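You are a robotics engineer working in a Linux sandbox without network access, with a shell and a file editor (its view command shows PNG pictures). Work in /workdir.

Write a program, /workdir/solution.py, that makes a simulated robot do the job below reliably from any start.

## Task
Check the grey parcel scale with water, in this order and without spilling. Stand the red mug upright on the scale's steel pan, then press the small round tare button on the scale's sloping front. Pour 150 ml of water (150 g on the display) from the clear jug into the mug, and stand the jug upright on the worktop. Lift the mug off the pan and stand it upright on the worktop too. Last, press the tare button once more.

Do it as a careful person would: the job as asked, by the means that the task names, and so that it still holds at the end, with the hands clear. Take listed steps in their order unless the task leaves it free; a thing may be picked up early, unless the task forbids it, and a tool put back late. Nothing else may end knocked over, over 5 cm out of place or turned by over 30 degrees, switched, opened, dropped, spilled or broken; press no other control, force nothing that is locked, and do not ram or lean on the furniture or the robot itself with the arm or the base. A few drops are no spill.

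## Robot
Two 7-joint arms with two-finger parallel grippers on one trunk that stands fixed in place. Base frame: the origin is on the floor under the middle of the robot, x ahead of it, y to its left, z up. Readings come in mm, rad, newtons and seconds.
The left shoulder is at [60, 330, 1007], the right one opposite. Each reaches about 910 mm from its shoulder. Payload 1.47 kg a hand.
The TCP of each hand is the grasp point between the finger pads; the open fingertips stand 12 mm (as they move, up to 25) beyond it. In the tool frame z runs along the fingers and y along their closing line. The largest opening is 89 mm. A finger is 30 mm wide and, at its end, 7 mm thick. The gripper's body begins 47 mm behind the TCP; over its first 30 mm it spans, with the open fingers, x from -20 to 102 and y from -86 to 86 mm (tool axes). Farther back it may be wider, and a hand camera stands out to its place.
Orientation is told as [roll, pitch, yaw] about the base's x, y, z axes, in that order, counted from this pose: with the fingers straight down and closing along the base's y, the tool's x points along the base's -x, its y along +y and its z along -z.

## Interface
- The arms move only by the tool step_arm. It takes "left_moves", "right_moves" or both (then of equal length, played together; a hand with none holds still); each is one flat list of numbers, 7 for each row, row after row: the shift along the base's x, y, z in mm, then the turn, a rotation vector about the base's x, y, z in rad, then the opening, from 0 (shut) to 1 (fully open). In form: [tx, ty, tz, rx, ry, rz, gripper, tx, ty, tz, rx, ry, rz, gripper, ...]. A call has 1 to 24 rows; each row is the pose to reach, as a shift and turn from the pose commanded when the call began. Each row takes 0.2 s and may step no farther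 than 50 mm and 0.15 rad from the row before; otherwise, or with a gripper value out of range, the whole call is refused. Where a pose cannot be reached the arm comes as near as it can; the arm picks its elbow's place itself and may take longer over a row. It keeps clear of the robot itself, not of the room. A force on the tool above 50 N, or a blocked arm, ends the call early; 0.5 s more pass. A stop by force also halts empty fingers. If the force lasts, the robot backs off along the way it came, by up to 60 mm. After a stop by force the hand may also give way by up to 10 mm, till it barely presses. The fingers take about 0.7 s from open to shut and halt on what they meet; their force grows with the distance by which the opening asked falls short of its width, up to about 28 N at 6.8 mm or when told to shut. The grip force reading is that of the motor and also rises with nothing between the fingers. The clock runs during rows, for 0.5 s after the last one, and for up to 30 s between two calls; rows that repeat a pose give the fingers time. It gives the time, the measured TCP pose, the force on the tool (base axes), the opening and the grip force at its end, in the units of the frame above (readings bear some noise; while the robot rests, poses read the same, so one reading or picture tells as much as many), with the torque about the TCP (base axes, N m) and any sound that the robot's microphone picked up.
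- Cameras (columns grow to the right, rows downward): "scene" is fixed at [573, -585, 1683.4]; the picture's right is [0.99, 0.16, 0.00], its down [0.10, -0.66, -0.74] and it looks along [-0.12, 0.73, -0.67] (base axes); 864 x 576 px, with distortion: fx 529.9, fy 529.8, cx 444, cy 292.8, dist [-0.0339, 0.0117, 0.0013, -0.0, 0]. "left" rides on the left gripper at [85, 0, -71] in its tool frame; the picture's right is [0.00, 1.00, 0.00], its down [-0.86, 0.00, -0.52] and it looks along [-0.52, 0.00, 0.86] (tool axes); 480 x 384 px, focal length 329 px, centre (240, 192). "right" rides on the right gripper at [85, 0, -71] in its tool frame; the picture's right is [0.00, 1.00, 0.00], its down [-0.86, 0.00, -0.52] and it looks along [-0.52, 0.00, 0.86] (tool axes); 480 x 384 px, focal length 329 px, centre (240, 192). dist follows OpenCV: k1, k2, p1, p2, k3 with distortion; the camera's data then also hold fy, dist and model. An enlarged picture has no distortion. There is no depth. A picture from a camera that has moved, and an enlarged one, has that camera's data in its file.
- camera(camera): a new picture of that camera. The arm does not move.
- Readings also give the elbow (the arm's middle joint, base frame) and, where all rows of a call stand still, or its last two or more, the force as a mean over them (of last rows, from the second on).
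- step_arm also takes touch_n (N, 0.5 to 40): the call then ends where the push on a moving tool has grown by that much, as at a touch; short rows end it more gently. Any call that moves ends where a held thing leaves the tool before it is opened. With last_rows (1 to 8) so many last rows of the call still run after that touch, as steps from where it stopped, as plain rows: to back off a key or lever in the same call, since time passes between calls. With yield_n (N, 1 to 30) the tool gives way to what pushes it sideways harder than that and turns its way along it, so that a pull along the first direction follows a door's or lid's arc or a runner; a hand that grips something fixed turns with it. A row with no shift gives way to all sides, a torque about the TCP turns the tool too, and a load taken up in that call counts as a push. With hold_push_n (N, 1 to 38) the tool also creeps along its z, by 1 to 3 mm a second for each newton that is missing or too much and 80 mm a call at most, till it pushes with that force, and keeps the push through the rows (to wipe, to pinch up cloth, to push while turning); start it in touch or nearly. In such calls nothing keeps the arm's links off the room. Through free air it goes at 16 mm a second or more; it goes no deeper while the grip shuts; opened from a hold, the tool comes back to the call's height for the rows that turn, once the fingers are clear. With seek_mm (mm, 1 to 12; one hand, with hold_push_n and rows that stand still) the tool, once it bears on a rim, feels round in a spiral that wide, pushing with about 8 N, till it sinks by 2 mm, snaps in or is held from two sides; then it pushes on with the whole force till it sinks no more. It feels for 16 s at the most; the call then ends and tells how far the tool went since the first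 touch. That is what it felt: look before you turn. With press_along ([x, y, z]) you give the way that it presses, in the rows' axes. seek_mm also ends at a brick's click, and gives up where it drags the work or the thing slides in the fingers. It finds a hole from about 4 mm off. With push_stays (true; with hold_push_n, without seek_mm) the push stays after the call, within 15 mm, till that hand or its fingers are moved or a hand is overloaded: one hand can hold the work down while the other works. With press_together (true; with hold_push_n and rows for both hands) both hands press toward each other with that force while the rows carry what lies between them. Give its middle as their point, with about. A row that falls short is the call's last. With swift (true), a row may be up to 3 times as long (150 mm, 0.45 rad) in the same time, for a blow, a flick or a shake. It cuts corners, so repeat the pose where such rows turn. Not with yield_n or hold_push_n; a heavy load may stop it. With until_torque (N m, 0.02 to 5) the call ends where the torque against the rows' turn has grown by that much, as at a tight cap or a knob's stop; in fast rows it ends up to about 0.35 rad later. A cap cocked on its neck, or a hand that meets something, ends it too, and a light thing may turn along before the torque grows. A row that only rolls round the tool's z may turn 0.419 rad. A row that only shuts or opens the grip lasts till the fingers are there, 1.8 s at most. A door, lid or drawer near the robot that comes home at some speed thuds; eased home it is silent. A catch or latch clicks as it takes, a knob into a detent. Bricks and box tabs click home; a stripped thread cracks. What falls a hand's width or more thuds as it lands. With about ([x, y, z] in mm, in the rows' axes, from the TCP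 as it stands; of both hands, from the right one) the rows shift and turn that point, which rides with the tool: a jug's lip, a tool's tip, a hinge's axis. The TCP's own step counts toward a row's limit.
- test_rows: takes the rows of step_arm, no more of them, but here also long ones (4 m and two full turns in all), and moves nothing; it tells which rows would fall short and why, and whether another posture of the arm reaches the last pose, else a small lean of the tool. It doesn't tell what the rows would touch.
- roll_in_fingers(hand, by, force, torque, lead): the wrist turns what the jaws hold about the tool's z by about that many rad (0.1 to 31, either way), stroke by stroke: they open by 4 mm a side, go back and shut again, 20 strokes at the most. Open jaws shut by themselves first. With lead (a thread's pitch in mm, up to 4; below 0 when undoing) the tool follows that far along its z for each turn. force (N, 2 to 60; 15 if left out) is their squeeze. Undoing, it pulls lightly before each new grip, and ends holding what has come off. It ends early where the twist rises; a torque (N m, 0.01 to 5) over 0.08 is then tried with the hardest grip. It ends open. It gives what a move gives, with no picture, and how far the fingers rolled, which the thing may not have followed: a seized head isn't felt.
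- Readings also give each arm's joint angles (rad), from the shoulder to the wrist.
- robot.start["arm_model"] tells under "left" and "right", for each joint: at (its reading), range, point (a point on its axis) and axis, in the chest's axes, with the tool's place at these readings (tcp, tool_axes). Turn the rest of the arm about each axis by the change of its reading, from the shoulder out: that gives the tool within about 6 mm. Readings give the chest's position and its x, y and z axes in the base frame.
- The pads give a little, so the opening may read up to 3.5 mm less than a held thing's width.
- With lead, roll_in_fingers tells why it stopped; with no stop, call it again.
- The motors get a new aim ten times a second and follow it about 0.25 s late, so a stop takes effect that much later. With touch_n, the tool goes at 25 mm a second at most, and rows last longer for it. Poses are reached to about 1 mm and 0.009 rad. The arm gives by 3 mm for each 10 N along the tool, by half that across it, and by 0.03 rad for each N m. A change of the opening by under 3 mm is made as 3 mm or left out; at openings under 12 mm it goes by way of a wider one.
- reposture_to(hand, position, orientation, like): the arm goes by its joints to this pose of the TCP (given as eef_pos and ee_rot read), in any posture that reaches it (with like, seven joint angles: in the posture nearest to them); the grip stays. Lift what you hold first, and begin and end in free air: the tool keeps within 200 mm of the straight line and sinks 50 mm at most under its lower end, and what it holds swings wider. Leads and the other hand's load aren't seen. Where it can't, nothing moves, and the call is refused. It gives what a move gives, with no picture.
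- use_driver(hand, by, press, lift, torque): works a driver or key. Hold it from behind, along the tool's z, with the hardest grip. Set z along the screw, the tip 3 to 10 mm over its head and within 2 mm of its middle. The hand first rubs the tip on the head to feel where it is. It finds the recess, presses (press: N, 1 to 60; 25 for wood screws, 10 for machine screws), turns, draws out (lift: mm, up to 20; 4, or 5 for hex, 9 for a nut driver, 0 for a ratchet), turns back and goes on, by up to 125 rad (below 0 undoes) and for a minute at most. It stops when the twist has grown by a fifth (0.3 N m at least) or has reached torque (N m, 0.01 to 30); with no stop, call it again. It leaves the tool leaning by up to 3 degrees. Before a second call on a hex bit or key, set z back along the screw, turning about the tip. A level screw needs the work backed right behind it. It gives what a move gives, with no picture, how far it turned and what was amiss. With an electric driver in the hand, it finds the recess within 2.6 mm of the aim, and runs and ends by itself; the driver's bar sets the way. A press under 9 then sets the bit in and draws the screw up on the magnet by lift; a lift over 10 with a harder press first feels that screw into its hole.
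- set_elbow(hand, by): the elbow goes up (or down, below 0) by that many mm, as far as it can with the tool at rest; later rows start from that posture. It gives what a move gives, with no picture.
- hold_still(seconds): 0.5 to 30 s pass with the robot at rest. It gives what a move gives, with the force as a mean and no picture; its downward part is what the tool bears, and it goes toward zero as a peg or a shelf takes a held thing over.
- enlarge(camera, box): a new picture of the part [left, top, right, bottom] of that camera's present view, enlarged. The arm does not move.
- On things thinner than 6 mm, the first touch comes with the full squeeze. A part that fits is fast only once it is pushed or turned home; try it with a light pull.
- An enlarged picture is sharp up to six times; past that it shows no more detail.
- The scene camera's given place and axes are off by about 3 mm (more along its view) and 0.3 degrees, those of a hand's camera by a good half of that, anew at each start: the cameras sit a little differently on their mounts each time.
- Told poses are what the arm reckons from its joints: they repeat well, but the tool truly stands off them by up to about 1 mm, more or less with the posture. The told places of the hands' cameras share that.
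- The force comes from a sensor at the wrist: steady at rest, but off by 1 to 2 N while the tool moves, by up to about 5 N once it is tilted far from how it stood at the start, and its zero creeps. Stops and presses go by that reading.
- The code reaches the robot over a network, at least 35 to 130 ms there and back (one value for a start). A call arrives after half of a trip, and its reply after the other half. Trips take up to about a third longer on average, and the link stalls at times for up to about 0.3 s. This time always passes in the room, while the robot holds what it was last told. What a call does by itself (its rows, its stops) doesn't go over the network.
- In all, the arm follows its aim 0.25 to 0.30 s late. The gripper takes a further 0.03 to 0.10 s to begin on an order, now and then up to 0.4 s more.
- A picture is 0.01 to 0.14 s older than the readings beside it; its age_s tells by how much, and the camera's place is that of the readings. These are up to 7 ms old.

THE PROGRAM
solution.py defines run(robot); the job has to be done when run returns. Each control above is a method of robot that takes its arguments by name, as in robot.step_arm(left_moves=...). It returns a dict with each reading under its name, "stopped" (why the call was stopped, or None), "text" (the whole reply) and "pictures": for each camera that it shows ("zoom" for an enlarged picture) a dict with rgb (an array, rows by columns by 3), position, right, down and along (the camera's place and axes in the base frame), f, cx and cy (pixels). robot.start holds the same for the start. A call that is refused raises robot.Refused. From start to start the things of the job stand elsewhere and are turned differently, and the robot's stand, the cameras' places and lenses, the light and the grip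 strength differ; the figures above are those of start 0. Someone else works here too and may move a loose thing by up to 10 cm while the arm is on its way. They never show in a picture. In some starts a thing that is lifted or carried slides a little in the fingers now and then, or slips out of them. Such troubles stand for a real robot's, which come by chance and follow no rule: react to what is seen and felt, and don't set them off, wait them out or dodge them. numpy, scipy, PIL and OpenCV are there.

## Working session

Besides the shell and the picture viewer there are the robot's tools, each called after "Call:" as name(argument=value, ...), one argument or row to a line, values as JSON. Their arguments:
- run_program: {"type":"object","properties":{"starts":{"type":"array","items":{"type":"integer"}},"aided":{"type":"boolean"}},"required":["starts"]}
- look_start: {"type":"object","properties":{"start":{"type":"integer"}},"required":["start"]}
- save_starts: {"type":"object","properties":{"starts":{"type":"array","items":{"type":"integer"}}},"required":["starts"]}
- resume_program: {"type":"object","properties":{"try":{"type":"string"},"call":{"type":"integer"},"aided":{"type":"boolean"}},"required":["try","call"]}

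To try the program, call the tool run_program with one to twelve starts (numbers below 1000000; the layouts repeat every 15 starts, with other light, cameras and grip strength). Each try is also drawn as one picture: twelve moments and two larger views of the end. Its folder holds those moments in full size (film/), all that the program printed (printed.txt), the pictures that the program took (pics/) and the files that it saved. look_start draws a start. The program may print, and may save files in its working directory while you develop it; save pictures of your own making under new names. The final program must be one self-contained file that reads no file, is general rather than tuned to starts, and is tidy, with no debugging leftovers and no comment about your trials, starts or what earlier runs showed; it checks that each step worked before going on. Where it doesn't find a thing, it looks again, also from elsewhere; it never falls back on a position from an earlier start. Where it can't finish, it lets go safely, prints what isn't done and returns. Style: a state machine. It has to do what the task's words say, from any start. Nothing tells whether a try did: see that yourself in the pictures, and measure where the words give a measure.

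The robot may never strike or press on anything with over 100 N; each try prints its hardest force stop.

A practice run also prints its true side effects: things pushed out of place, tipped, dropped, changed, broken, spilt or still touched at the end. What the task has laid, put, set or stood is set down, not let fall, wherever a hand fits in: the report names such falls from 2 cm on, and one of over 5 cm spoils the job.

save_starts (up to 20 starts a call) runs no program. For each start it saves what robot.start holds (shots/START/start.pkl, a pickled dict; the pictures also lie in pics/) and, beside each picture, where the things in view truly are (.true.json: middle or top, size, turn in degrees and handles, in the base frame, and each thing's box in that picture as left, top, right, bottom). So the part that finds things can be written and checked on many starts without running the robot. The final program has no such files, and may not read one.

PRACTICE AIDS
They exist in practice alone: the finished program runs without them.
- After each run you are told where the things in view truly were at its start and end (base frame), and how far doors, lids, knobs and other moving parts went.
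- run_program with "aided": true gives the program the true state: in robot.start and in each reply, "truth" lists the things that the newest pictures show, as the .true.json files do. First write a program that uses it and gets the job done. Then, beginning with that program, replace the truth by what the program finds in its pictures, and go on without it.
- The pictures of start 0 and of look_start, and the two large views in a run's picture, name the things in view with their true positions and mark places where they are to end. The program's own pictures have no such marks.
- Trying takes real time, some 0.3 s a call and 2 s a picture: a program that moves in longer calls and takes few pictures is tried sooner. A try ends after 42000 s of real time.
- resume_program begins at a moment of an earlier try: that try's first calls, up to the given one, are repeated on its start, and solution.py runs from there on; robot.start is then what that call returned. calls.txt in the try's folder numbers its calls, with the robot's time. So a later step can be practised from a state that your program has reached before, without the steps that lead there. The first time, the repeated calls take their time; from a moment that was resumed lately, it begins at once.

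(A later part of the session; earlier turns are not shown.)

```bash
cd /workdir && ls && wc -l src/*.py solution.py && cat src/m_job.py
```

```text
__pycache__
pics
runs
shots
solution.py
src
src_bak_028
src_bak_030
src_bak_032
src_bak_035
src_bak_040
src_bak_043
src_bak_044
src_bak_046
src_old
start0
w
    41 src/a_head.py
    97 src/b_geom.py
   298 src/c_arm.py
   275 src/d_ways.py
   134 src/e_rig.py
    76 src/f_view.py
    56 src/g_display.py
    97 src/h_fit.py
    67 src/i_jug.py
   101 src/j_mug.py
    60 src/j_scale.py
    71 src/k_eyes.py
   747 src/m_job.py
  2118 solution.py
  4238 total
# ---------------------------------------------------------------- knowing where things are

RIMS = {"mug": circle(MUG_RADIUS, MUG_HEIGHT, 24), "jug": circle(JUG_RADIUS, JUG_HEIGHT, 24)}
TEXT_POINTS = WINDOW + np.array([[x, 0, z] for x in (-50, -17, 17, 50) for z in (-16, 16)])


def vantages(point):
    """Directions from which to look at a thing: steeply from the robot's side, then from its left and right."""
    back = bearing(-point)
    return [apply(turn(Z, back + swing) @ turn(Y, -height), X) for swing, height in ((0, 62), (70, 55), (-70, 55))]


def turned_by(before, after):
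    """Degrees by which a standing or lying thing has turned about the vertical."""
    axis = 2 if has_fallen(before) else 0
    return wrap(bearing(after[:3, axis]) - bearing(before[:3, axis]))


class Workplace:
    """What is known of the things, the looks that keep it up to date, and the free hands' moves between them."""

    def __init__(self, robot):
        self.rig = Rig(robot)
        self.eyes = Eyes(self.rig)
        self.scale, self.worktop = None, None
        self.unseen = min(self.rig.tool(hand)[2, 3] for hand in HANDS) - 70
        self.things = {}                    # poses of the mug and the jug, while no hand holds them
        self.measured = set()               # those of them whose pose a hand's camera gave
        self.sightings = {}                 # where the scene camera saw them last, its error included
        self.parked = set()
        self.busy = None                    # the hand that is at work and can't go to look
        self.load, self.held = None, None   # what that hand holds, and its pose in the tool's frame

    def load_pose(self):
        return self.rig.tool(self.busy) @ self.held

    def load_balls(self):
        return [carry_balls(self.load_pose(), BALLS[self.load])] if self.load else []

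    def on_worktop(self, x, y):
        """The point of the worktop at x and y in the scale's frame."""
        return apply(self.scale, [x, y, 0]) * [1, 1, 0] + self.worktop * Z

    def room(self, hand, swept=()):
        others = np.vstack([self.rig.balls(other(hand)), *self.load_balls(), *swept]) + [0, 0, 0, 15]
        return Room(self.scale, self.worktop, self.unseen, self.things, others)

    def ranked(self, hand, ways, room=None):
        return rank_ways(self.rig.arms[hand], hand, room or self.room(hand), ways, self.rig.joints(hand))

    def go_to(self, hand, ways, room=None):
        """Goes to the beginning of the first of the ranked ways that can be reached, and returns that way."""
        arm, room = self.rig.arms[hand], room or self.room(hand)
        for way in ways[:4]:
            def will_do(q, caution=1.0):
                return np.abs(q - way.posture).max() < 0.8 and bool(rank_ways(arm, hand, room, [way], q, True, caution))

            self.parked.discard(hand)
            self.rig.grip(hand, min(way.opening, self.rig.opening[hand]))
            try:
                self.rig.go_to_posture(hand, room, way.posture, will_do)
            except NoWay:
                continue
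            if will_do(self.rig.joints(hand), 0.3):
                self.rig.grip(hand, way.opening)
                return way
        raise NoWay(f"no way for the {hand} arm")

    def park(self, hand):
        if hand not in self.parked:
            self.go_to(hand, self.ranked(hand, rest_ways(self.rig.arms[hand])))
            self.parked.add(hand)

    def park_both(self):
        for hand in HANDS:
            self.park(hand)

    def hands_by_nearness(self, point):
        return sorted(HANDS, key=lambda hand: norm(self.rig.arms[hand].shoulder - point))

    def look_from(self, points, toward, distances, skip, cone=30, swept=()):
        """Takes a free hand to where its camera sees the points, and returns the hand; or None."""
        for hand in (hand for hand in self.hands_by_nearness(points.mean(0)) if hand != self.busy):
            if not self.busy:
                self.park(other(hand))
            room = self.room(hand, swept)
            ways = look_ways(room, points, toward, distances, (*skip, "unseen"), cone)
            try:
                self.go_to(hand, self.ranked(hand, ways, room), room)
            except NoWay:
                continue
            return hand
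        return None

    def recognise(self, name, view, wide=False, slack=4):
        if name == "jug":
            return find_jug(view, at_height(self.things[name], self.worktop), known=not wide)
        return find_mug(view, (self.worktop, self.scale[2, 3]), slack, self.things[name])

    def glance(self, name, cameras=CAMERAS, least=0.4, slack=4, unmoved=False):
        """Looks for the thing with the cameras as they are, and returns the camera that finds it; or None."""
        blinds = [balls + [0, 0, 0, 12] for balls in self.load_balls()]
        for view in self.eyes.pictures(apply(self.things[name], RIMS[name]), 210, least, cameras, blinds):
            seen = self.recognise(name, view, slack=slack)
            if seen is None:
                continue
            if view.camera in HANDS:
                self.things[name], self.measured = seen, self.measured | {name}
            else:
                self.note_sighting(name, seen, view.eye, unmoved)
            return view.camera
        return None

    def note_sighting(self, name, seen, eye, unmoved):
        """Takes in the pose that the scene camera gives.

        If it is near to that from a hand's camera, or the thing hasn't moved since, it is the scene camera that is off.
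        """
        known = self.things[name]
        if abs(seen[2, 3] - known[2, 3]) < 25 and not has_fallen(seen) and not has_fallen(known):
            seen = grounded(seen, RIMS[name].mean(0), eye, known[2, 3])
        sighting, off = seen[:3, 3] + self.eyes.scene_error, seen[:3, 3] - known[:3, 3]
        unmoved = unmoved or norm(sighting - self.sightings.get(name, np.inf)) < 5
        self.sightings[name] = sighting
        if name in self.measured and norm(off) < (25 if unmoved else 8):
            self.eyes.scene_error += off
        else:
            self.things[name], self.measured = seen, self.measured - {name}

    def inspect(self, name, slack=4):
        """Looks closely at the thing from one side after the other, and returns the hand that finds it; or None."""
        rim = apply(self.things[name], RIMS[name][::3] * [1.9, 1.9, 1])
        for toward, distances in zip(vantages(rim.mean(0)), ((300, 380), (380, 460), (380, 460))):
            hand = self.look_from(rim, toward, distances, (name, "worktop"))
            if hand and self.glance(name, (hand,), slack=slack):
                return hand
        return None

    def search(self, finder, name, middle):
        """Searches whole pictures: the scene camera's, then the hands' from round about the point middle."""
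        found = finder(self.eyes.picture("scene"))
        for aside, side in ((0, 0), (0, 1), (0, 2), (250, 0), (-250, 0)):
            if found is None:
                spot = middle + aside * Y
                hand = self.look_from(spot[None], vantages(spot)[side], (420, 500, 580), tuple(self.things))
                found = hand and finder(self.eyes.picture(hand))
        if found is None:
            raise Trouble(f"the {name} isn't found")
        return found

    def find(self, name, closely=False):
        """The thing's pose: by a glance, else by a close look, else by a search of the worktop."""
        camera = not closely and self.glance(name) or self.inspect(name) or closely and self.glance(name)
        if camera in HANDS:
            self.glance(name, ("scene",), unmoved=True)
        elif not camera:
            self.things[name] = self.search(lambda view: self.recognise(name, view, True), name,
                                            apply(self.things[name], RIMS[name].mean(0)))
            self.measured.discard(name)
        return self.things[name]

    def confirm(self, name):
        """Makes sure that the thing has not been moved, as far as it is in view; tells whether it is."""
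        before = self.things[name]
        seen = self.glance(name)
        if norm(self.things[name][:3, 3] - before[:3, 3]) > 20:
            raise Trouble(f"the {name} has been moved")
        return seen

    def refresh_scale(self):
        """Finds the scale anew in the scene camera's picture, as far as the arms leave it in view."""
        for view in self.eyes.pictures(apply(self.scale, PAN_CORNERS), 330, 0.5, ("scene",)):
            start = at_height(self.scale, self.worktop + PAN_HEIGHT)
            fit = best_fit([fit_scale(view, start, 4)], 0.6, 0.5)
            seen = fit.pose if fit else find_scale(view, raised(start, -PAN_HEIGHT)[:3, 3], 4)
            self.scale = self.scale if seen is None else seen

    def find_display_camera(self, swept=()):
        """A camera that reads the display past the balls in swept, and the reading."""
        text, front = apply(self.scale, TEXT_POINTS), -self.scale[:3, 1]
        for camera in (camera for camera in CAMERAS if camera != self.busy):
            view = self.eyes.outlook(camera, swept)
            clear = camera == "scene" or not swept or ball_gap(self.rig.balls(camera)[None], np.vstack(swept))[0] > 20
            if clear and unit(view.eye - text.mean(0)) @ front > 0.35 and view.sees(text, spare=12).all():
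                grams = self.eyes.grams(camera, self.scale)
                if grams is not None:
                    return camera, grams
        for swing, rise, cone in ((0, 0.3, 55), (40, 0.6, 40), (-40, 0.6, 40)):
            toward = apply(turn(Z, swing), front) + rise * Z
            hand = self.look_from(text, toward, (450, 600, 750, 900), ("display", "post", "wall"), cone, swept)
            grams = self.eyes.grams(hand, self.scale) if hand else None
            if grams is not None:
                return hand, grams
        raise Trouble("the display can't be read")

    def find_everything(self):
        """The first survey. The mug gives the worktop's height and the scene camera's error, which the glass needs."""
        shoulders = np.mean([arm.shoulder for arm in self.rig.arms.values()], 0)
        grounds = shoulders[2] + np.arange(-370, 100, 60)
        mug = self.search(lambda view: find_mug(view, grounds, 25), "mug", shoulders + 550 * X)
        for view in self.eyes.pictures(apply(mug, RIMS["mug"]), 130, cameras=("scene",)):
            mug = next(T for T in (find_mug(view, mug[2, 3] + np.array([-40, 0, 40]), 25), mug) if T is not None)
        self.scale = self.search(lambda view: find_scale(view, mug[:3, 3], 20), "scale", mug[:3, 3] + 150 * X)
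        self.things, self.worktop = {"mug": mug}, self.scale[2, 3] - PAN_HEIGHT
        self.unseen = min(self.unseen, self.worktop + JUG_HEIGHT + 10)
        if not self.inspect("mug", slack=12):
            raise Trouble("the mug isn't seen from near by")
        self.worktop = self.things["mug"][2, 3]
        self.glance("mug", ("scene",), unmoved=True)
        self.refresh_scale()
        front = shift(self.on_worktop(0, -300))
        self.things["jug"] = self.search(lambda view: find_jug(view, front, known=False), "jug", apply(front, 150 * Z))
        self.find("jug", closely=True)
        self.unseen = None


# ---------------------------------------------------------------- taking and setting down

HELD_WIDTHS = {FULL_OPENING: (70, 85), RIM_OPENING: (1, 16), HANDLE_OPENING: (9, 28)}   # by the opening before
UPRIGHT_SAG, TILTED_SAG = 13, 4.5   # degrees by which the jug sags in the fingers
AWKWARD_COST = 4.5                  # of a way that runs close to obstacles or to the joints' ends


class Handling(Workplace):
    """The work of the busy hand."""

    def __init__(self, robot):
        super().__init__(robot)
        self.way = None                     # the way that the hand is on
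        self.retreat = None                 # the shift that gets it clear, while it is close to something
        self.trail = []                     # the poses through which it has carried its load
        self.unladen = 0.0                  # its force reading without the load
        self.filled = {"jug"}               # the things that have water in them
        self.dropped = set()                # those of them that have slipped out of the fingers

    def begin(self, plans, purpose):
        """Puts one hand at the beginning of the best way that the first workable plan(hand) gives."""
        def offers(plan):
            """The nearer hand's ways at once if they are easy, else those of both hands in the order of their cost."""
            awkward = []
            for hand in self.hands_by_nearness(self.scale[:3, 3]):
                self.park(other(hand))
                ways = plan(hand)
                if ways and ways[0].cost < AWKWARD_COST:
                    yield ways
                elif ways:
                    awkward.append(ways)
            yield from sorted(awkward, key=lambda ways: ways[0].cost)

        for ways in itertools.chain.from_iterable(map(offers, plans)):
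            hand = ways[0].hand
            self.park(other(hand))
            with contextlib.suppress(NoWay):
                self.way, self.busy = self.go_to(hand, ways), hand
                return self.way
        raise NoWay(f"neither arm has a way to {purpose}")

    def draw_back(self):
        hand, retreat = self.busy, self.retreat
        self.busy, self.retreat = None, None
        stopped = self.rig.follow(hand, [retreat @ self.rig.aim[hand]], mm=15)
        if stopped and stopped != OUT_OF_REACH:
            raise Trouble(f"the {hand} hand can't draw back: {stopped}")

    def close_in(self, name):
        """Brings the open fingers round the thing, with a look before each stage and before they shut."""
        way, planned = self.way, self.things[name]
        if not self.glance(name, least=0.15):
            if not self.inspect(name):
                raise Trouble(f"the {name} isn't where it was")
            self.park(other(way.hand))
        self.confirm("jug" if name == "mug" else "mug")
        take, round_ = way.take, name == "mug" and not has_fallen(planned)
        for distance in (50, 0, None):
            seen = self.things[name]
            turned = turned_by(planned, seen)
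            better = (shift(apply(seen, MUG_MIDDLE)) @ turn(Z, 0 if round_ else turned)
                      @ shift(-apply(planned, MUG_MIDDLE)) @ way.take)
            if (norm(better[:3, 3] - take[:3, 3]) > (8 if distance is None else 12)
< truncated lines 313-465 >
...      """Places for the mug's foot, with their costs."""
        if ground == "scale":
            return [(apply(self.scale, [x, y, 0]), cost) for x, y, cost in ((0, -40, 0), (60, -50, 0.6))]
        x, y, _ = apply(inv(self.scale), self.mug_home)
        places = ((x, y, 0), (x, -320, 0.3), (x - 60, -300, 0.6), (150, -310, 0.8), (200, -370, 1.2))
        return [(self.on_worktop(x, y), cost) for x, y, cost in places]

    def from_mug(self, point):
        return norm((point - apply(self.things["mug"], MUG_MIDDLE))[:2])

    def plan_mug_carrying(self, hand, ground, rests=stood_mugs, tried=(0, 12, 30, 70)):
        """Ways to take the mug and to rest it on the ground. The holds are tried in batches, the best first."""
        arm, room, spots = self.rig.arms[hand], self.room(hand), self.mug_spots(ground)
        holds = self.ranked(hand, mug_taking(arm, room, righting=rests is stood_mugs))
        for first, last in zip(tried, tried[1:]):
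            ways = []
            for hold, (spot, cost) in itertools.product(holds[first:last], spots):
                ways += mug_carrying(room, hold, [(end, cost + more) for end, more in rests(arm, hold, spot)])
            ways = self.ranked(hand, ways)
            if ways:
                return ways
        return []

    def leading_on(self, ways, name, plan, **others):
        """The best of the ways to put the thing elsewhere, such that plan(hand) then has a way for one of the hands."""
        things, ends = self.things, {(way.put @ way.held).round().astype(int).tobytes(): way for way in ways[::-1]}
        try:
            for way in sorted(ends.values(), key=lambda way: way.cost)[:30]:
                self.things = {**things, **others, name: way.put @ way.held}
                if any(map(plan, HANDS)):
                    return [way]
        finally:
            self.things = things
        return []

    def plan_mug_turning(self, hand):
        """Ways to lay a fallen mug down elsewhere, so that it can be stood up from there."""
        self.park(hand)
        return self.leading_on(self.plan_mug_carrying(hand, "worktop", laid_mugs), "mug",
                               functools.partial(self.plan_mug_carrying, ground="worktop", tried=(0, 3)))

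    def after_mug(self):
        return "take_jug" if self.tared and not self.poured else "tare"

    def take_mug(self):
        mug = self.find("mug", closely="mug" not in self.measured)
        if self.mug_is_placed():
            return self.after_mug()
        self.spilt |= has_fallen(mug) and "mug" in self.filled
        # Where it can't be done in one go, the mug is first put elsewhere on the worktop, for another grasp.
        grounds = ("worktop",) if self.poured else ("scale", "worktop")
        plans = [functools.partial(self.plan_mug_carrying, ground=ground) for ground in grounds]
        plans += [self.plan_mug_turning] * has_fallen(mug)
        if self.from_mug(self.things["jug"][:3, 3]) < HAND_ROOM:
            plans.append(self.plan_jug_shifting)
        if "shift" in self.begin(plans, "carry the mug").legs:
            return "shift_jug"
        self.pick_up("mug", 1.5)
        return "stand_mug"

    def stand_mug(self):
        self.carry(self.way.legs["carry"].poses, mm=20, degrees=4)
        self.set_down(self.way.put)
        self.find("mug")
        return self.after_mug() if self.mug_is_placed() else "take_mug"

    # ------------------------------------------------ the button

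    def tare(self):
        self.refresh_scale()
        way = self.begin([lambda hand: self.ranked(hand, press_ways(self.scale))], "press the button")
        button, normal, press = apply(self.scale, BUTTON), self.scale[:3, :3] @ SLOPE, way.press
        sightings = (find_button(view, self.scale) for view in self.eyes.pictures(button[None], 45, 1))
        press = shift(next((seen for seen in sightings if seen is not None), button) - button) @ press
        self.retreat = shift(self.rig.aim[way.hand][:3, 3] - way.press[:3, 3])
        self.rig.move(way.hand, [shift(15 * normal) @ press], mm=18, touch_n=8)
        for force in (6, 8, 10, 12):
            stopped = self.rig.follow(way.hand, [shift(-20 * normal) @ press], mm=2, touch_n=force)
            if not stopped or "click" in self.rig.reading["text"]:
                break
        self.draw_back()
        grams = self.find_display_camera()[1]
        if grams != 0:
            raise Trouble(f"the display shows {grams} g after the press")
        self.tared = True
        return "clear" if self.poured else "take_jug"

    # ------------------------------------------------ the jug

    def plan_pouring(self, hand):
        return self.ranked(hand, pour_ways(self.rig.arms[hand], self.room(hand), self.eyes.outlook("scene").eye))

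    def plan_jug_shifting(self, hand):
        """Ways to stand the jug clear of the mug, and such that it can be taken for pouring."""
        self.park(hand)
        jug = self.things["jug"][:3, 3]
        spots = [jug] + [self.on_worktop(x, y) for x, y in itertools.product((-70, 30, 200, 280), (-310, -400))]
        spots = [(spot, norm(spot - jug) / 300 + 1000 / self.from_mug(spot))
                 for spot in spots if self.from_mug(spot) > min(self.from_mug(jug) + 25, HAND_ROOM)]
        mug = self.things["mug"] if self.mug_is_placed() else self.scale @ shift(-40 * Y) @ turn(Z, -90)
        ways = self.ranked(hand, jug_shifting(self.room(hand), spots))
        return self.leading_on(ways, "jug", self.plan_pouring, mug=mug)

    def shift_jug(self):
        self.pick_up("jug", 6)
        self.carry(self.way.legs["shift"].poses, mm=18, degrees=3)
        self.set_down(self.way.put)
        self.find("jug")
        return "take_mug"

    def take_jug(self):
        self.find("mug")
        if not self.mug_is_placed():
            return "take_mug"
        self.find("jug", closely=True)
        if "shift" in self.begin([self.plan_pouring, self.plan_jug_shifting], "pour").legs:
            return "shift_jug"
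        water = self.pick_up("jug", 6) / 9.81e-3 - EMPTY_JUG_GRAMS
        self.brimming = float(np.interp(water, *WATER_HELD))
        self.held = self.way.held @ turn(Y, -TILTED_SAG, HANDLE_BAR)
        return "aim"

    def glance_at_held_jug(self):
        """Finds how the jug sits in the fingers, if a camera looks into its mouth, and returns that view; or None."""
        jug = self.load_pose()
        sag = turn(Y, np.interp(lean_of(jug), (0, 50), (TILTED_SAG - UPRIGHT_SAG, 0)), HANDLE_BAR)
        cameras = [c for c in ("scene", other(self.busy)) if squareness(jug @ sag, self.eyes.outlook(c).eye) > 0.3]
        for view in self.eyes.pictures(apply(jug @ sag, RIMS["jug"]), 110, 0.6, cameras):
            seen = find_held_jug(view, jug @ sag)
            if seen is not None:
                self.held = inv(self.rig.tool(self.busy)) @ seen @ inv(sag)
                return view
        return None

    def inspect_held_jug(self):
        """The same, with the free hand's camera where the others don't show it; tells whether it is found."""
        if self.glance_at_held_jug():
            return True
        jug = self.load_pose()
        return any(self.look_from(apply(jug, RIMS["jug"][::3]), toward, (350, 460, 600), ("mug",), 42)
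                   and self.glance_at_held_jug() for toward in (jug[:3, 2], jug[:3, 2] + Z))

    def pouring_tool(self, tilt, spare=0):
        return pouring_jug(self.things["mug"], self.way.heading, tilt, spare) @ inv(self.held)

    def see_spout(self):
        """Finds how the jug sits in the fingers: here, or else farther and farther back along the way it came."""
        trail = self.trail
        if self.inspect_held_jug():
            return
        for back_to in (len(trail) // 2, len(self.way.legs["lift"].poses), 2):
            self.park(other(self.busy))
            self.carry_back(back_to)
            if self.inspect_held_jug():
                self.park(other(self.busy))
                return self.carry(trail[back_to + 1:], mm=18, degrees=3)
        raise Trouble("the jug's spout isn't seen")

    def aim(self):
        self.carry(self.way.legs["carry"].poses, mm=18, degrees=3)
        if not self.confirm("mug"):
            self.inspect("mug")
            self.park(other(self.busy))
        if not self.mug_is_placed():
            raise Trouble("the mug has been moved")
        self.carry([self.pouring_tool(tilt, 25) for tilt in (46, 52)], mm=10, degrees=2)
        self.see_spout()
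        arm = self.rig.arms[self.busy]
        poses = [self.pouring_tool(tilt, 10) for tilt in (55, 60)] + [self.pouring_tool(tilt) for tilt in (70, 80, 90)]
        tools, links = arm.balls(arm.track(poses, self.rig.joints(self.busy)))
        self.display_camera, _ = self.find_display_camera([*links, *carry_balls(tools @ self.held, BALLS["jug"])])
        self.carry([self.pouring_tool(min(61, self.brimming - 12), 8)], mm=10, degrees=2)
        self.glance_at_held_jug()
        self.seat = self.held
        return "pour"

    def grams(self):
        for _ in range(4):
            grams = self.eyes.grams(self.display_camera, self.scale)
            if grams is not None:
                return grams
        raise Trouble("the display can't be read")

    def time_a_look(self):
        """The seconds that a reading of the display takes; pictures come without the time. A wait lasts a second."""
        self.rig.wait(0.5)
        before = self.rig.reading["time"]
        for _ in range(9):
            self.grams()
        self.rig.wait(0.5)
        return np.clip((self.rig.reading["time"] - before - 1) / 10, 0.05, 0.2)

    def tilt_to(self, tilt, degrees=3.0):
        """Tilts the jug by up to degrees a row. The first rows also make up for a slide in the fingers."""
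        here = self.rig.aim[self.busy]
        now = lean_of(here @ self.held)
        first, *rest = map(self.pouring_tool, np.linspace(now, tilt, int(abs(tilt - now) / degrees) + 2)[1:])
        rows = int(np.degrees(norm(step_between(here, first)[1])) / (degrees + 2)) + 1
        self.check_hold(self.rig.step(self.busy, line(here, first, rows) + rest))

    def follow_lip(self):
        """Keeps track of the lip as the jug creeps sideways in the fingers, by its shift across the line of sight."""
        aside, self.held = (inv(self.seat) @ self.held)[1, 3], self.seat
        jug, view = self.load_pose(), self.glance_at_held_jug()
        if view:
            sight = unit(apply(inv(jug), view.eye) - LIP)
            across = Y - sight[1] * sight
            crept = (apply(inv(self.seat) @ self.held, LIP) - LIP) @ across / (across @ across + 0.06) - aside
            aside += np.sign(crept) * np.clip(abs(crept) - 2, 0, 8)
        self.held = self.seat @ shift(aside * Y)

    def let_run(self, at_first):
        """Tilts the jug on, ever more slowly. Only the last grams trickle in, since a trickle scatters drops.

        Between the display's steps, the amount in the mug is reckoned from the flow.
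        """
        tilt, amount, flow, swell = self.brimming - 2, at_first, 0.0, 0.0
        look_time = self.time_a_look()
        self.follow_lip()
        self.tilt_to(tilt)
        self.follow_lip()
        now = self.rig.reading["time"]
        for _ in range(900):
            grams = self.grams()
            before, now = now, max(now, self.rig.reading["time"]) + look_time
            ebb = flow * (1 - np.exp((before - now) / EBB_TIME))
            reckoned = amount + ebb * EBB_TIME
            amount = np.clip(reckoned, grams - DISPLAY_STEP / 2, grams + DISPLAY_STEP / 2)
            flow, swell = max(flow - ebb + swell + 0.2 * (amount - reckoned), 0), 0.0
            missing = TARGET_GRAMS - 1 - amount
            if grams > at_first and missing < RUN_ON_TIME * flow:
                break
            if tilt > min(self.brimming + 12 + (grams - at_first) / 20, POUR_END + 5):
                raise Trouble("the water doesn't reach the mug")
            wanted = min(np.clip(missing / 2.1, 5, 25), missing + 1.5)
            further = np.clip(0.1 * (wanted - flow), -1.5, 1.2)
            # The display goes unread during a move, so none is begun just before the end.
            if missing > 2 * flow and (abs(further) > 0.15 or missing > 30):
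                tilt, swell = tilt + further, FLOW_PER_DEGREE * further
                self.tilt_to(tilt)
                if missing > 20:
                    self.follow_lip()
        self.brimming = tilt

    def pour(self):
        grams = self.grams()
        if grams >= TARGET_GRAMS:
            self.poured = True
            print(f"The display shows {grams} g" + (", which is too much." if grams > TARGET_GRAMS else "."))
            return "stand_jug"
        self.filled.add("mug")
        try:
            self.let_run(grams)
        finally:
            if self.load:
                self.tilt_to(58, 4)
        self.rig.wait(1)
        return "pour"

    def stand_jug(self):
        self.put_back()
        self.find("jug")
        return "take_mug"

    def clear(self):
        self.park_both()
        self.find("jug")
        self.find("mug")
        self.park_both()
        return "done" if self.mug_is_placed() else "take_mug"


# For each state: what is left undone if it fails for good, and the state that tries it again.
STATES = {
    "survey": ("finding the mug, the jug and the scale", "survey"),
    "take_mug": ("taking the mug", "take_mug"),
    "stand_mug": ("standing the mug in its place", "take_mug"),
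    "shift_jug": ("standing the jug in a handier place", "take_mug"),
    "tare": ("pressing the tare button", "tare"),
    "take_jug": ("taking the jug", "take_jug"),
    "aim": ("bringing the jug over the mug", "take_jug"),
    "pour": ("pouring 150 g", "take_jug"),
    "stand_jug": ("standing the jug on the worktop", "take_mug"),
    "clear": ("the last look at the mug and the jug", "clear"),
}
MOST_STEPS, MOST_TROUBLES = 60, 7


def get_clear(job):
    try:
        job.let_go()
    except Trouble as trouble:
        print(f"getting the hand clear: {trouble}")


def run(robot):
    """Goes from state to state. After a trouble, the hand gets clear and the step is tried again."""
    job, state, troubles = Job(robot), "survey", collections.Counter()
    for _ in range(MOST_STEPS):
        try:
            state = getattr(job, state)()
        except Trouble as trouble:
            print(f"{STATES[state][0]}: {trouble}")
            troubles[state] += 1
            if troubles[state] >= MOST_TROUBLES:
                break
            state = STATES[state][1]
            get_clear(job)
        if state == "done":
            break
    get_clear(job)
    if job.spilt:
        print("Not done: working without a spill. The mug fell over with water in it.")
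    elif job.dropped:
        print(f"Water may be spilt: the {' and the '.join(sorted(job.dropped))} slipped out with water inside.")
    print("The last step is done." if state == "done" else f"Not done: {STATES[state][0]}, and the steps after it.")
```

```bash
cd /workdir && cat src/d_ways.py
```

```text
# ---------------------------------------------------------------- the ways of doing each step

HANDLE_OPENING, LOOSE_OPENING, RIM_OPENING = 44, 38, 36
STAND_OFF = 100
JUG_PITCHES = (4, 14, 23, 32)       # degrees by which the hand on the jug's handle may point down
FINGERTIP = 25                      # how far the shut fingertips stand beyond the TCP
POUR_BEGIN, POUR_END = 52, 92       # tilts (degrees) between which the spout has to be over the mug


def back_off(T, distance):
    return T @ shift(0, 0, -distance)


def raised(T, height):
    return shift(0, 0, height) @ T


def at_height(T, z):
    return raised(T, z - T[2, 3])


def lowest(T, name):
    return (apply(T, BALLS[name][:, :3])[:, 2] - BALLS[name][:, 3]).min()


def mug_grasp(heading, pitch, camera, place):
    """The tool's pose in the mug's frame. It points along the heading, which is counted from the mug's handle."""
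    return turn(Z, heading) @ shift(place) @ turn(Y, pitch) @ facing(X, camera * Z, (-3, 0, 0))


def upright_grasps(mug, outward):
    """Grasps with their opening and cost: across the body, or on the rim where that can't be done."""
    for (pitch, camera), swing in itertools.product(((15, 1), (30, 1), (45, 1), (60, 1), (72, 1), (84, 1), (75, -1)),
                                                    range(-90, 91, 15)):
        heading = wrap(outward + swing - heading_of(mug))
        cost = abs(swing) / 200 + abs(pitch - 55) / 60
        # The mug's handle has to be beyond the fingers, or under a steep hand.
        if abs(heading) < 57 or (pitch >= 45 and abs(heading) > 125 + max(0, 72 - pitch) / 2):
            yield mug_grasp(heading, pitch, camera, (MUG_HEIGHT - 20) * Z), FULL_OPENING, cost
        for side in (1, -1):
            if pitch >= 60 and abs(wrap(heading + 90 * side)) > 55:
                rim = (0, side * (MUG_RADIUS - 2), MUG_HEIGHT - 10)
                yield mug_grasp(heading, pitch, camera, rim), RIM_OPENING, cost + 1.5


def fallen_grasps(mug, room, righting):
    """Grasps from above on a fallen mug's body or handle; with righting, only those with which it can be stood up."""
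    def room_gap(grasp):
        return room.gap(carry_balls(mug @ grasp, FINGER_CORNERS)[None], ("mug",))[0]

    outline = np.vstack([MUG_HANDLE, circle(MUG_RADIUS, 0, 12), circle(MUG_RADIUS, MUG_HEIGHT, 12)])
    pitches = (0, 10, 20, 32, 45, 60) if righting else (-45, -32, -20, -10, 0, 10, 20, 32, 45)
    for pitch, camera in itertools.product(pitches, (1,) if righting else (1, -1)):
        grasp = mug_grasp(180, pitch, camera, (-67, 0, 62))
        if mug[2] @ grasp[:, 2] < -0.3 and room_gap(grasp) > 3:
            yield grasp, HANDLE_OPENING, 2.5
        for heading in range(-180, 180, 7):
            for height in (52, 52 + pitch / 3, 52 + pitch / 2):
                grasp = mug_grasp(heading, pitch, camera, height * Z)
                p = apply(inv(grasp), outline)
                p[:, 1] = np.abs(p[:, 1])
                handle_gap = box_gap(p[:len(MUG_HANDLE)], *FINGER_BOX).min() - 6
                if mug[2] @ grasp[:, 2] < -0.6 and handle_gap > 3 and box_gap(p, *PALM_BOX).min() > 5:
                    gap = min(handle_gap, room_gap(grasp))
                    if gap > 3:
                        yield grasp, FULL_OPENING, 8 / gap + abs(pitch - 20) / 60
                        break


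def grounds_of(room, mug):
    """What the mug rests on, or may."""
    if has_fallen(mug):
        return "worktop", "scale", "beside"
    return ("scale",) if mug[2, 3] > room.worktop + PAN_HEIGHT / 2 else ("worktop",)


def mug_taking(arm, room, righting):
    """Ways to get hold of the mug. Round a fallen one, the fingers come close to what it rests on."""
    mug = room.things["mug"]
    if has_fallen(mug):
        grasps, touches = fallen_grasps(mug, room, righting), ("mug", *grounds_of(room, mug))
    else:
        grasps, touches = upright_grasps(mug, bearing(mug[:3, 3] - arm.shoulder)), ("mug",)
    ways = []
    for grasp, opening, cost in grasps:
        take, entry = mug @ grasp, back_off(mug @ grasp, STAND_OFF)
        legs = {"enter": Leg([entry], opening=opening), "reach": Leg(line(entry, take, 3), None, touches, opening)}
        ways.append(Way(legs, cost, take=take, held=inv(grasp), opening=opening))
    return ways


def stood_mugs(arm, taken, spot):
    """Upright poses on the spot, with the hand pointing away from its shoulder, and their costs."""
    heading = bearing(taken.held[2, :3])
    return [(standing(spot, bearing(spot - arm.shoulder) + swing - heading), abs(swing) / 200)
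            for swing in (-45, -22, 0, 22, 45)]


def laid_mugs(arm, taken, spot):
    """Lying poses on the spot, with the handle down on the same side as now, and their costs."""
    lying = turn(Y, 90) @ turn(Z, 65 * np.sign((taken.take @ taken.held)[2, 1])) @ shift(-MUG_MIDDLE)
    return [(standing(spot + MUG_RADIUS * Z, azimuth) @ lying, 0) for azimuth in range(0, 360, 30)]


def mug_carrying(room, taken, ends):
    """The ways that go on from a hold on the mug to one of the ends (pose, cost)."""
    take, held, opening = taken.take, taken.held, taken.opening
    load, grip = ("mug", held), opening - 12
    ways = []
    for end, cost in ends:
        put = end @ inv(held)
        up, over = raised(take, 38), raised(put, 38)
        low, high = (up, over) if up[2, 3] < over[2, 3] else (over, up)
        across = np.cross(Z, unit(high[:3, 3] - low[:3, 3] + 1e-3 * X))
        straight = line(low, high, 4)[0]
        routes = ((0, 0, 38), (0.25, 0, 30), (0.25, 55, 30), (0.25, -55, 30), (0, 0, 135))
        for part, bow, clearance in ((0.25, 0, -60), (0, 0, 38)) if has_fallen(end) else routes:
            via = shift(bow * across) @ (straight if part else low)
            via = raised(via, room.worktop + PAN_HEIGHT + clearance - lowest(via @ held, "mug"))
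            ground = ("worktop",) if has_fallen(end) else grounds_of(room, end)
            legs = {"lift": Leg(line(take, up, 1), load, grounds_of(room, take @ held), grip),
                    "carry": Leg(line(up, via, 6) + line(via, over, 6), load, (), grip),
                    "lower": Leg(line(over, put, 1), load, ground, grip),
                    "leave": Leg(line(put, back_off(put, STAND_OFF), 2), None, ("mug",), opening)}
            ways.append(Way({**taken.legs, **legs}, taken.plain_cost + cost + clearance / 150 + part,
                            take=take, put=put, held=held, opening=opening))
    return ways


def jug_grasp(side, pitch):
    """The tool's pose in the jug's frame: from one side, one finger through the handle's loop, camera up."""
    return facing([0, side * np.cos(np.radians(pitch)), -np.sin(np.radians(pitch))], Z, HANDLE_BAR)


def tilted_jug(heading, tilt):
    return turn(Z, heading) @ turn(Y, -tilt)


def pouring_jug(mug, heading, tilt, spare=0):
    """The jug's pose with its lip just over the mug, a little short of the middle, and its foot clear of the pan."""
    jug = tilted_jug(heading, tilt)
    lip = apply(mug, MUG_HEIGHT * Z) + apply(turn(Z, heading), [15, 0, 19 + spare])
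    jug = shift(lip - apply(jug, LIP)) @ jug
    return raised(jug, max(0, mug[2, 3] + 25 + spare - lowest(jug, "jug")))


def jug_carry(a, b, turn_by, n):
    """Poses of the jug from a to b; its heading changes by turn_by and its handle goes straight."""
    heading, tilt, last_tilt = heading_of(a), lean_of(a), lean_of(b)
    first, last = apply(a, HANDLE_BAR), apply(b, HANDLE_BAR)
    poses = []
    for k in np.arange(1, n + 1) / n:
        jug = tilted_jug(heading + k * turn_by, tilt + k * (last_tilt - tilt))
        poses.append(shift(first + k * (last - first) - apply(jug, HANDLE_BAR)) @ jug)
    return poses


def carried_jug(foot, heading, level, tilt=20):
    """The jug over the place of its foot, tilted so that it wrenches less at the fingers."""
    jug = shift(foot) @ tilted_jug(heading, tilt)
    jug = shift((apply(standing(foot, heading), 110 * Z) - apply(jug, 110 * Z)) * [1, 1, 0]) @ jug
    return raised(jug, level - lowest(jug, "jug"))


def hand_swing(arm, jug, side):
    """By how many degrees the hand on the jug's handle points away from the arm's own direction."""
    return wrap(heading_of(jug) + 90 * side - bearing(apply(jug, HANDLE_BAR) - arm.shoulder))


def jug_taking(jug, grasp, up, touches=("worktop",)):
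    take = jug @ grasp
    return {"enter": Leg([back_off(take, STAND_OFF)], opening=HANDLE_OPENING),
            "reach": Leg(line(back_off(take, STAND_OFF), take, 3), None, ("jug",), HANDLE_OPENING),
            "lift": Leg([T @ grasp for T in jug_carry(jug, up, 0, 5)], ("jug", inv(grasp)), touches, 18)}


def jug_shifting(room, spots):
    """Ways to lift the jug over a mug's height and to stand it on one of the spots (place, cost)."""
    jug, level = room.things["jug"], room.worktop + MUG_HEIGHT + 25
    ways = []
    for side, pitch, (spot, cost), turn_by in itertools.product((1, -1), JUG_PITCHES, spots, range(-135, 136, 45)):
        grasp, end = jug_grasp(side, pitch), standing(spot, heading_of(jug) + turn_by)
        up, over = (carried_jug(T[:3, 3], heading_of(T), level) for T in (jug, end))
        load, put = ("jug", inv(grasp)), end @ grasp
        legs = {**jug_taking(jug, grasp, up, ("worktop", "mug")),
                "shift": Leg([T @ grasp for T in jug_carry(up, over, turn_by, 8)], load, opening=18),
                "lower": Leg([T @ grasp for T in jug_carry(over, end, 0, 4)], load, ("worktop",), 18),
                "leave": Leg(line(put, back_off(put, STAND_OFF), 2), None, ("jug",), HANDLE_OPENING)}
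        ways.append(Way(legs, cost + abs(pitch - 12) / 12 + abs(turn_by) / 90, take=jug @ grasp, put=put,
                        held=inv(grasp), opening=HANDLE_OPENING))
    return ways


def pour_legs(arm, up, mug, grasp, side, heading):
    """From the lifted jug to the end of the pour."""
    load = ("jug", inv(grasp))
    ready = pouring_jug(mug, heading, 35, spare=25)
    turn_by = wrap(heading - heading_of(up))
    if abs(hand_swing(arm, up, side) + turn_by) > 200:
        turn_by -= 360 * np.sign(turn_by)
    tilting = [pouring_jug(mug, heading, tilt, spare=20 * (tilt < POUR_BEGIN))
               for tilt in np.linspace(43, POUR_END, 7)]
    return {"carry": Leg([T @ grasp for T in jug_carry(up, ready, turn_by, 14)], load, opening=18),
            "pour": Leg([T @ grasp for T in tilting], load, ("mug", "scale"), 18)}


def pour_ways(arm, room, eye):
    """Ways to take the jug by its handle and to pour into the mug, best with the jug's mouth toward the eye."""
    jug, mug = room.things["jug"], room.things["mug"]
    outward = bearing(mug[:3, 3] - arm.shoulder)
    ways = []
    for side, pitch, clearance in itertools.product((1, -1), JUG_PITCHES, (50, 140)):
        grasp = jug_grasp(side, pitch)
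        up = carried_jug(jug[:3, 3], heading_of(jug), room.worktop + PAN_HEIGHT + clearance)
        taking = jug_taking(jug, grasp, up)
        for swing in range(-75, 76, 15):
            heading = outward + swing - 90 * side
            unwatched = squareness(pouring_jug(mug, heading, 60), eye) < 0.45
            ways.append(Way({**taking, **pour_legs(arm, up, mug, grasp, side, heading)},
                            clearance / 200 + abs(pitch - 12) / 12 + unwatched, take=jug @ grasp, held=inv(grasp),
                            heading=heading, opening=HANDLE_OPENING))
    return ways


def press_ways(scale):
    """Ways to press the tare button with the shut fingertips, square to it or with their leading edge."""
    button, normal = apply(scale, BUTTON), scale[:3, :3] @ SLOPE
    ways = []
    for lean, toward, spin in itertools.product((0, 14, 26, 36), range(0, 360, 45), range(0, 360, 30)):
        if lean == 0 and toward:
            continue
        tip = facing(-normal, scale[:3, 1], button) @ turn(Z, toward) @ turn(Y, lean) @ turn(Z, spin - toward)
        edge = np.tanh(-8 * normal @ tip[:3, :2]) * [12, 4.5]
        press = tip @ shift(*-edge, -FINGERTIP)
        poised = shift(15 * normal) @ press
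        entry = back_off(poised, 80)
        legs = {"enter": Leg([entry], opening=0), "press": Leg([*line(entry, poised, 2), press], None, ("scale",), 0)}
        ways.append(Way(legs, lean / 10, press=press, opening=0))
    return ways


def look_ways(room, points, toward, distances, skip=(), cone=50):
    """Poses from which a hand's camera sees the points, from about the direction toward."""
    points = np.atleast_2d(points)
    middle = (points.min(0) + points.max(0)) / 2
    ways = []
    for azimuth, elevation, distance in itertools.product(range(0, 360, 18), (8, 22, 36, 50, 64, 78), distances):
        direction = apply(turn(Z, azimuth) @ turn(Y, -elevation), X)
        off = np.degrees(np.arccos(np.clip(direction @ unit(toward), -1, 1)))
        if off > cone:
            continue
        eye = middle + distance * direction
        rays = (eye + np.linspace(0.05, 0.86, 18)[:, None, None] * (points - eye)).reshape(1, -1, 3)
        sight = room.gap(np.concatenate([rays, np.zeros((1, rays.shape[1], 1))], -1), skip)[0]
        if sight < 8:
            continue
        for roll in (0, 180):
            # Aiming a little low in the picture keeps the points clear of the fingers.
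            camera = facing(-direction, np.cross(Z, -direction), eye) @ turn(Z, roll) @ turn(X, -7)
            seen = apply(inv(camera), points)
            u, v = (seen[:, :2] / seen[:, 2:]).T
            if np.abs(u).max() < 0.64 and v.min() > -0.52 and np.all(v < np.where(np.abs(u) < 0.26, 0.5, 0.13)):
                cost = (off / 35) ** 2 + distance / 350 + max(0, 1 - sight / 35)
                ways.append(Way({"enter": Leg([camera @ inv(CAMERA_MOUNT)])}, cost))
    return ways


def rest_ways(arm):
    """Poses beside the robot, out of the other arm's way."""
    out = np.sign(arm.shoulder[1])
    return [Way({"enter": Leg([shift(arm.shoulder + [x, out * y, 290]) @ turn(Z, out * yaw) @ pose(FINGERS_DOWN)])},
                abs(x - 200) / 100 + abs(y - 120) / 100)
            for x, y, yaw in itertools.product((120, 200, 280), (0, 120, 220), (0, 90, 180))]
```

```bash
cd /workdir && sed -n 295,470p src/m_job.py
```

```text
        if not self.holds():
            raise Trouble(f"the fingers have missed the {name}")
        self.load, self.held, self.trail = name, self.way.held, [take]
        del self.things[name]
        self.carry([raised(take, 15), *self.way.legs["lift"].poses[name == "jug":]], mm=10, degrees=2)
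        weight = self.rig.borne(hand) - self.unladen
        if weight < least_weight:
            raise Trouble(f"the {name} has not come up with the hand")
        return weight

    def holds(self):
        least, most = HELD_WIDTHS[self.way.opening]
        return least < self.rig.width(self.busy) < most

    def check_hold(self, stopped):
        """Raises a Trouble after a move that was stopped, or on which the load was lost."""
        if stopped:
            self.rig.wait(0.5)
        if not self.holds() or "left the tool" in (stopped or ""):
            name = self.load
            self.dropped |= self.filled & {name}
            self.release()
            raise Trouble(f"the {name} has slipped out of the fingers")
        if stopped:
            raise Trouble(f"the {self.busy} arm stopped with the {self.load}: {stopped}")

    def carry(self, poses, **pace):
        self.trail += poses
        self.check_hold(self.rig.follow(self.busy, poses, **pace))

    def carry_back(self, to):
        """Goes back along the trail, as far as its pose number to."""
        here = self.rig.aim[self.busy]
        apart = [norm(d) + 300 * norm(w) for d, w in (step_between(here, T) for T in self.trail)]
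        back = self.trail[to:max(int(np.argmin(apart)), to) + 1][::-1]
        self.check_hold(self.rig.follow(self.busy, back, mm=18, degrees=3))
        self.trail = self.trail[:to + 1]

    def set_down(self, rest):
        """Lowers the load to about the tool pose rest, till the ground bears it, and lets go of it.

        The jug is tipped back by as much as it sags, which is less as the ground takes it over.
        """
        hand, held, share = self.busy, self.way.held, 1.0
        sag = UPRIGHT_SAG if self.load == "jug" else 0

        def tool(height):
            return raised(rest @ held @ turn(Y, sag * share, HANDLE_BAR) @ inv(held), height)

        self.check_hold(self.rig.follow(hand, [tool(38)], mm=10, degrees=2))
        weight = max(self.rig.borne(hand) - self.unladen, 2.0)
        for height in (*range(34, 18, -4), *range(18, -25, -2)):
            self.check_hold(self.rig.follow(hand, [tool(height)]))
            share = min(share, (-self.rig.read(hand, "contact_force")[2] - self.unladen) / weight)
            if share < 0.05:
                return self.release()
        raise Trouble(f"the {self.load} has found no ground")

    def put_back(self):
        with contextlib.suppress(NoWay):
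            self.park(other(self.busy))
        self.carry_back(2)
        self.set_down(self.trail[0])

    def release(self):
        """Opens the fingers and draws them back: level out of the jug's handle, along the tool from the mug."""
        hand, name, here = self.busy, self.load, self.rig.aim[self.busy]
        thing = here @ self.way.held
        over_pan = np.all(np.abs(apply(inv(self.scale), thing[:3, 3])[:2]) < PAN_CORNERS[2, :2])
        ground = self.scale[2, 3] if over_pan else self.worktop
        laid = name == "mug" and lean_of(thing) > 80
        self.things[name], self.load = thing if laid else standing([*thing[:2, 3], ground], heading_of(thing)), None
        self.measured.discard(name)
        self.rig.grip(hand, LOOSE_OPENING if name == "jug" else self.way.opening)
        out = -45 * unit(here[:3, 2] * [1, 1, name == "mug"])
        self.retreat = shift(-STAND_OFF * here[:3, 2] - out)
        if self.rig.follow(hand, [shift(out) @ here], mm=5, touch_n=6):
            # A finger has caught on the thing: it is brought back to the middle of its play.
            self.glance(name, least=0.25)
            aside = (self.things[name] @ inv(self.way.held) - here)[:3, 3] @ here[:3, 1]
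            middle = here @ shift(0, np.clip(aside, -10, 10), 0)
            self.rig.follow(hand, [middle, shift(out) @ middle], mm=5, touch_n=12)
        self.draw_back()

    def let_go(self):
        """After a trouble: stands what is held where it was taken from, and gets the hand clear."""
        for _ in range(2):
            try:
                if self.load:
                    self.put_back()
            except Trouble as trouble:
                print(f"setting the load down: {trouble}")
        if self.load:
            self.release()
        if self.retreat is not None:
            self.rig.grip(self.busy, self.way.opening)
            self.draw_back()
        self.busy = None


# ---------------------------------------------------------------- the job

EMPTY_JUG_GRAMS = 890
WATER_HELD = ((0, 25, 75, 145, 235, 330, 440, 550, 790, 1160), (89, 86, 83, 80, 77, 74, 71, 68, 62, 50))  # ml at tilts
FLOW_PER_DEGREE = 9                 # grams a second by which a further degree of tilt swells the stream
EBB_TIME = 2.6                      # time constant (seconds) with which the stream ebbs at a steady tilt
RUN_ON_TIME = 0.35                  # seconds for which the water runs on when the jug is tilted back
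DISPLAY_STEP = 5                    # grams
HAND_ROOM = 220                     # a jug that is nearer to the mug than this may be in the hand's way


class Job(Handling):
    """The states. Each does its step, checks it and returns the name of the next state."""

    def __init__(self, robot):
        super().__init__(robot)
        self.mug_home = None                # where the mug stood on the worktop
        self.brimming = None                # the tilt at which the water in the jug is about to run
        self.seat = None                    # the jug's pose in the tool's frame as the pouring begins
        self.display_camera = None
        self.tared, self.poured, self.spilt = False, False, False

    def survey(self):
        self.park_both()
        self.find_everything()
        self.mug_home = self.things["mug"][:3, 3]
        return "take_mug"

    # ------------------------------------------------ the mug

    def mug_is_placed(self):
        """Whether the mug stands upright where it belongs: on the pan, or after the pouring on the worktop."""
        x, y, z = apply(inv(self.scale), self.things["mug"][:3, 3])
        there = z < -PAN_HEIGHT / 2 if self.poured else abs(x) < 110 and -85 < y < 20 and abs(z) < 25
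        return there and not has_fallen(self.things["mug"])

    def mug_spots(self, ground):
        """Places for the mug's foot, with their costs."""
        if ground == "scale":
            return [(apply(self.scale, [x, y, 0]), cost) for x, y, cost in ((0, -40, 0), (60, -50, 0.6))]
        x, y, _ = apply(inv(self.scale), self.mug_home)
        places = ((x, y, 0), (x, -320, 0.3), (x - 60, -300, 0.6), (150, -310, 0.8), (200, -370, 1.2))
        return [(self.on_worktop(x, y), cost) for x, y, cost in places]

    def from_mug(self, point):
        return norm((point - apply(self.things["mug"], MUG_MIDDLE))[:2])

    def plan_mug_carrying(self, hand, ground, rests=stood_mugs, tried=(0, 12, 30, 70)):
        """Ways to take the mug and to rest it on the ground. The holds are tried in batches, the best first."""
        arm, room, spots = self.rig.arms[hand], self.room(hand), self.mug_spots(ground)
        holds = self.ranked(hand, mug_taking(arm, room, righting=rests is stood_mugs))
        for first, last in zip(tried, tried[1:]):
            ways = []
            for hold, (spot, cost) in itertools.product(holds[first:last], spots):
                ways += mug_carrying(room, hold, [(end, cost + more) for end, more in rests(arm, hold, spot)])
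            ways = self.ranked(hand, ways)
            if ways:
                return ways
        return []

    def leading_on(self, ways, name, plan, **others):
        """The best of the ways to put the thing elsewhere, such that plan(hand) then has a way for one of the hands."""
        things, ends = self.things, {(way.put @ way.held).round().astype(int).tobytes(): way for way in ways[::-1]}
        try:
            for way in sorted(ends.values(), key=lambda way: way.cost)[:30]:
                self.things = {**things, **others, name: way.put @ way.held}
                if any(map(plan, HANDS)):
                    return [way]
        finally:
            self.things = things
        return []

    def plan_mug_turning(self, hand):
        """Ways to lay a fallen mug down elsewhere, so that it can be stood up from there."""
        self.park(hand)
        return self.leading_on(self.plan_mug_carrying(hand, "worktop", laid_mugs), "mug",
```

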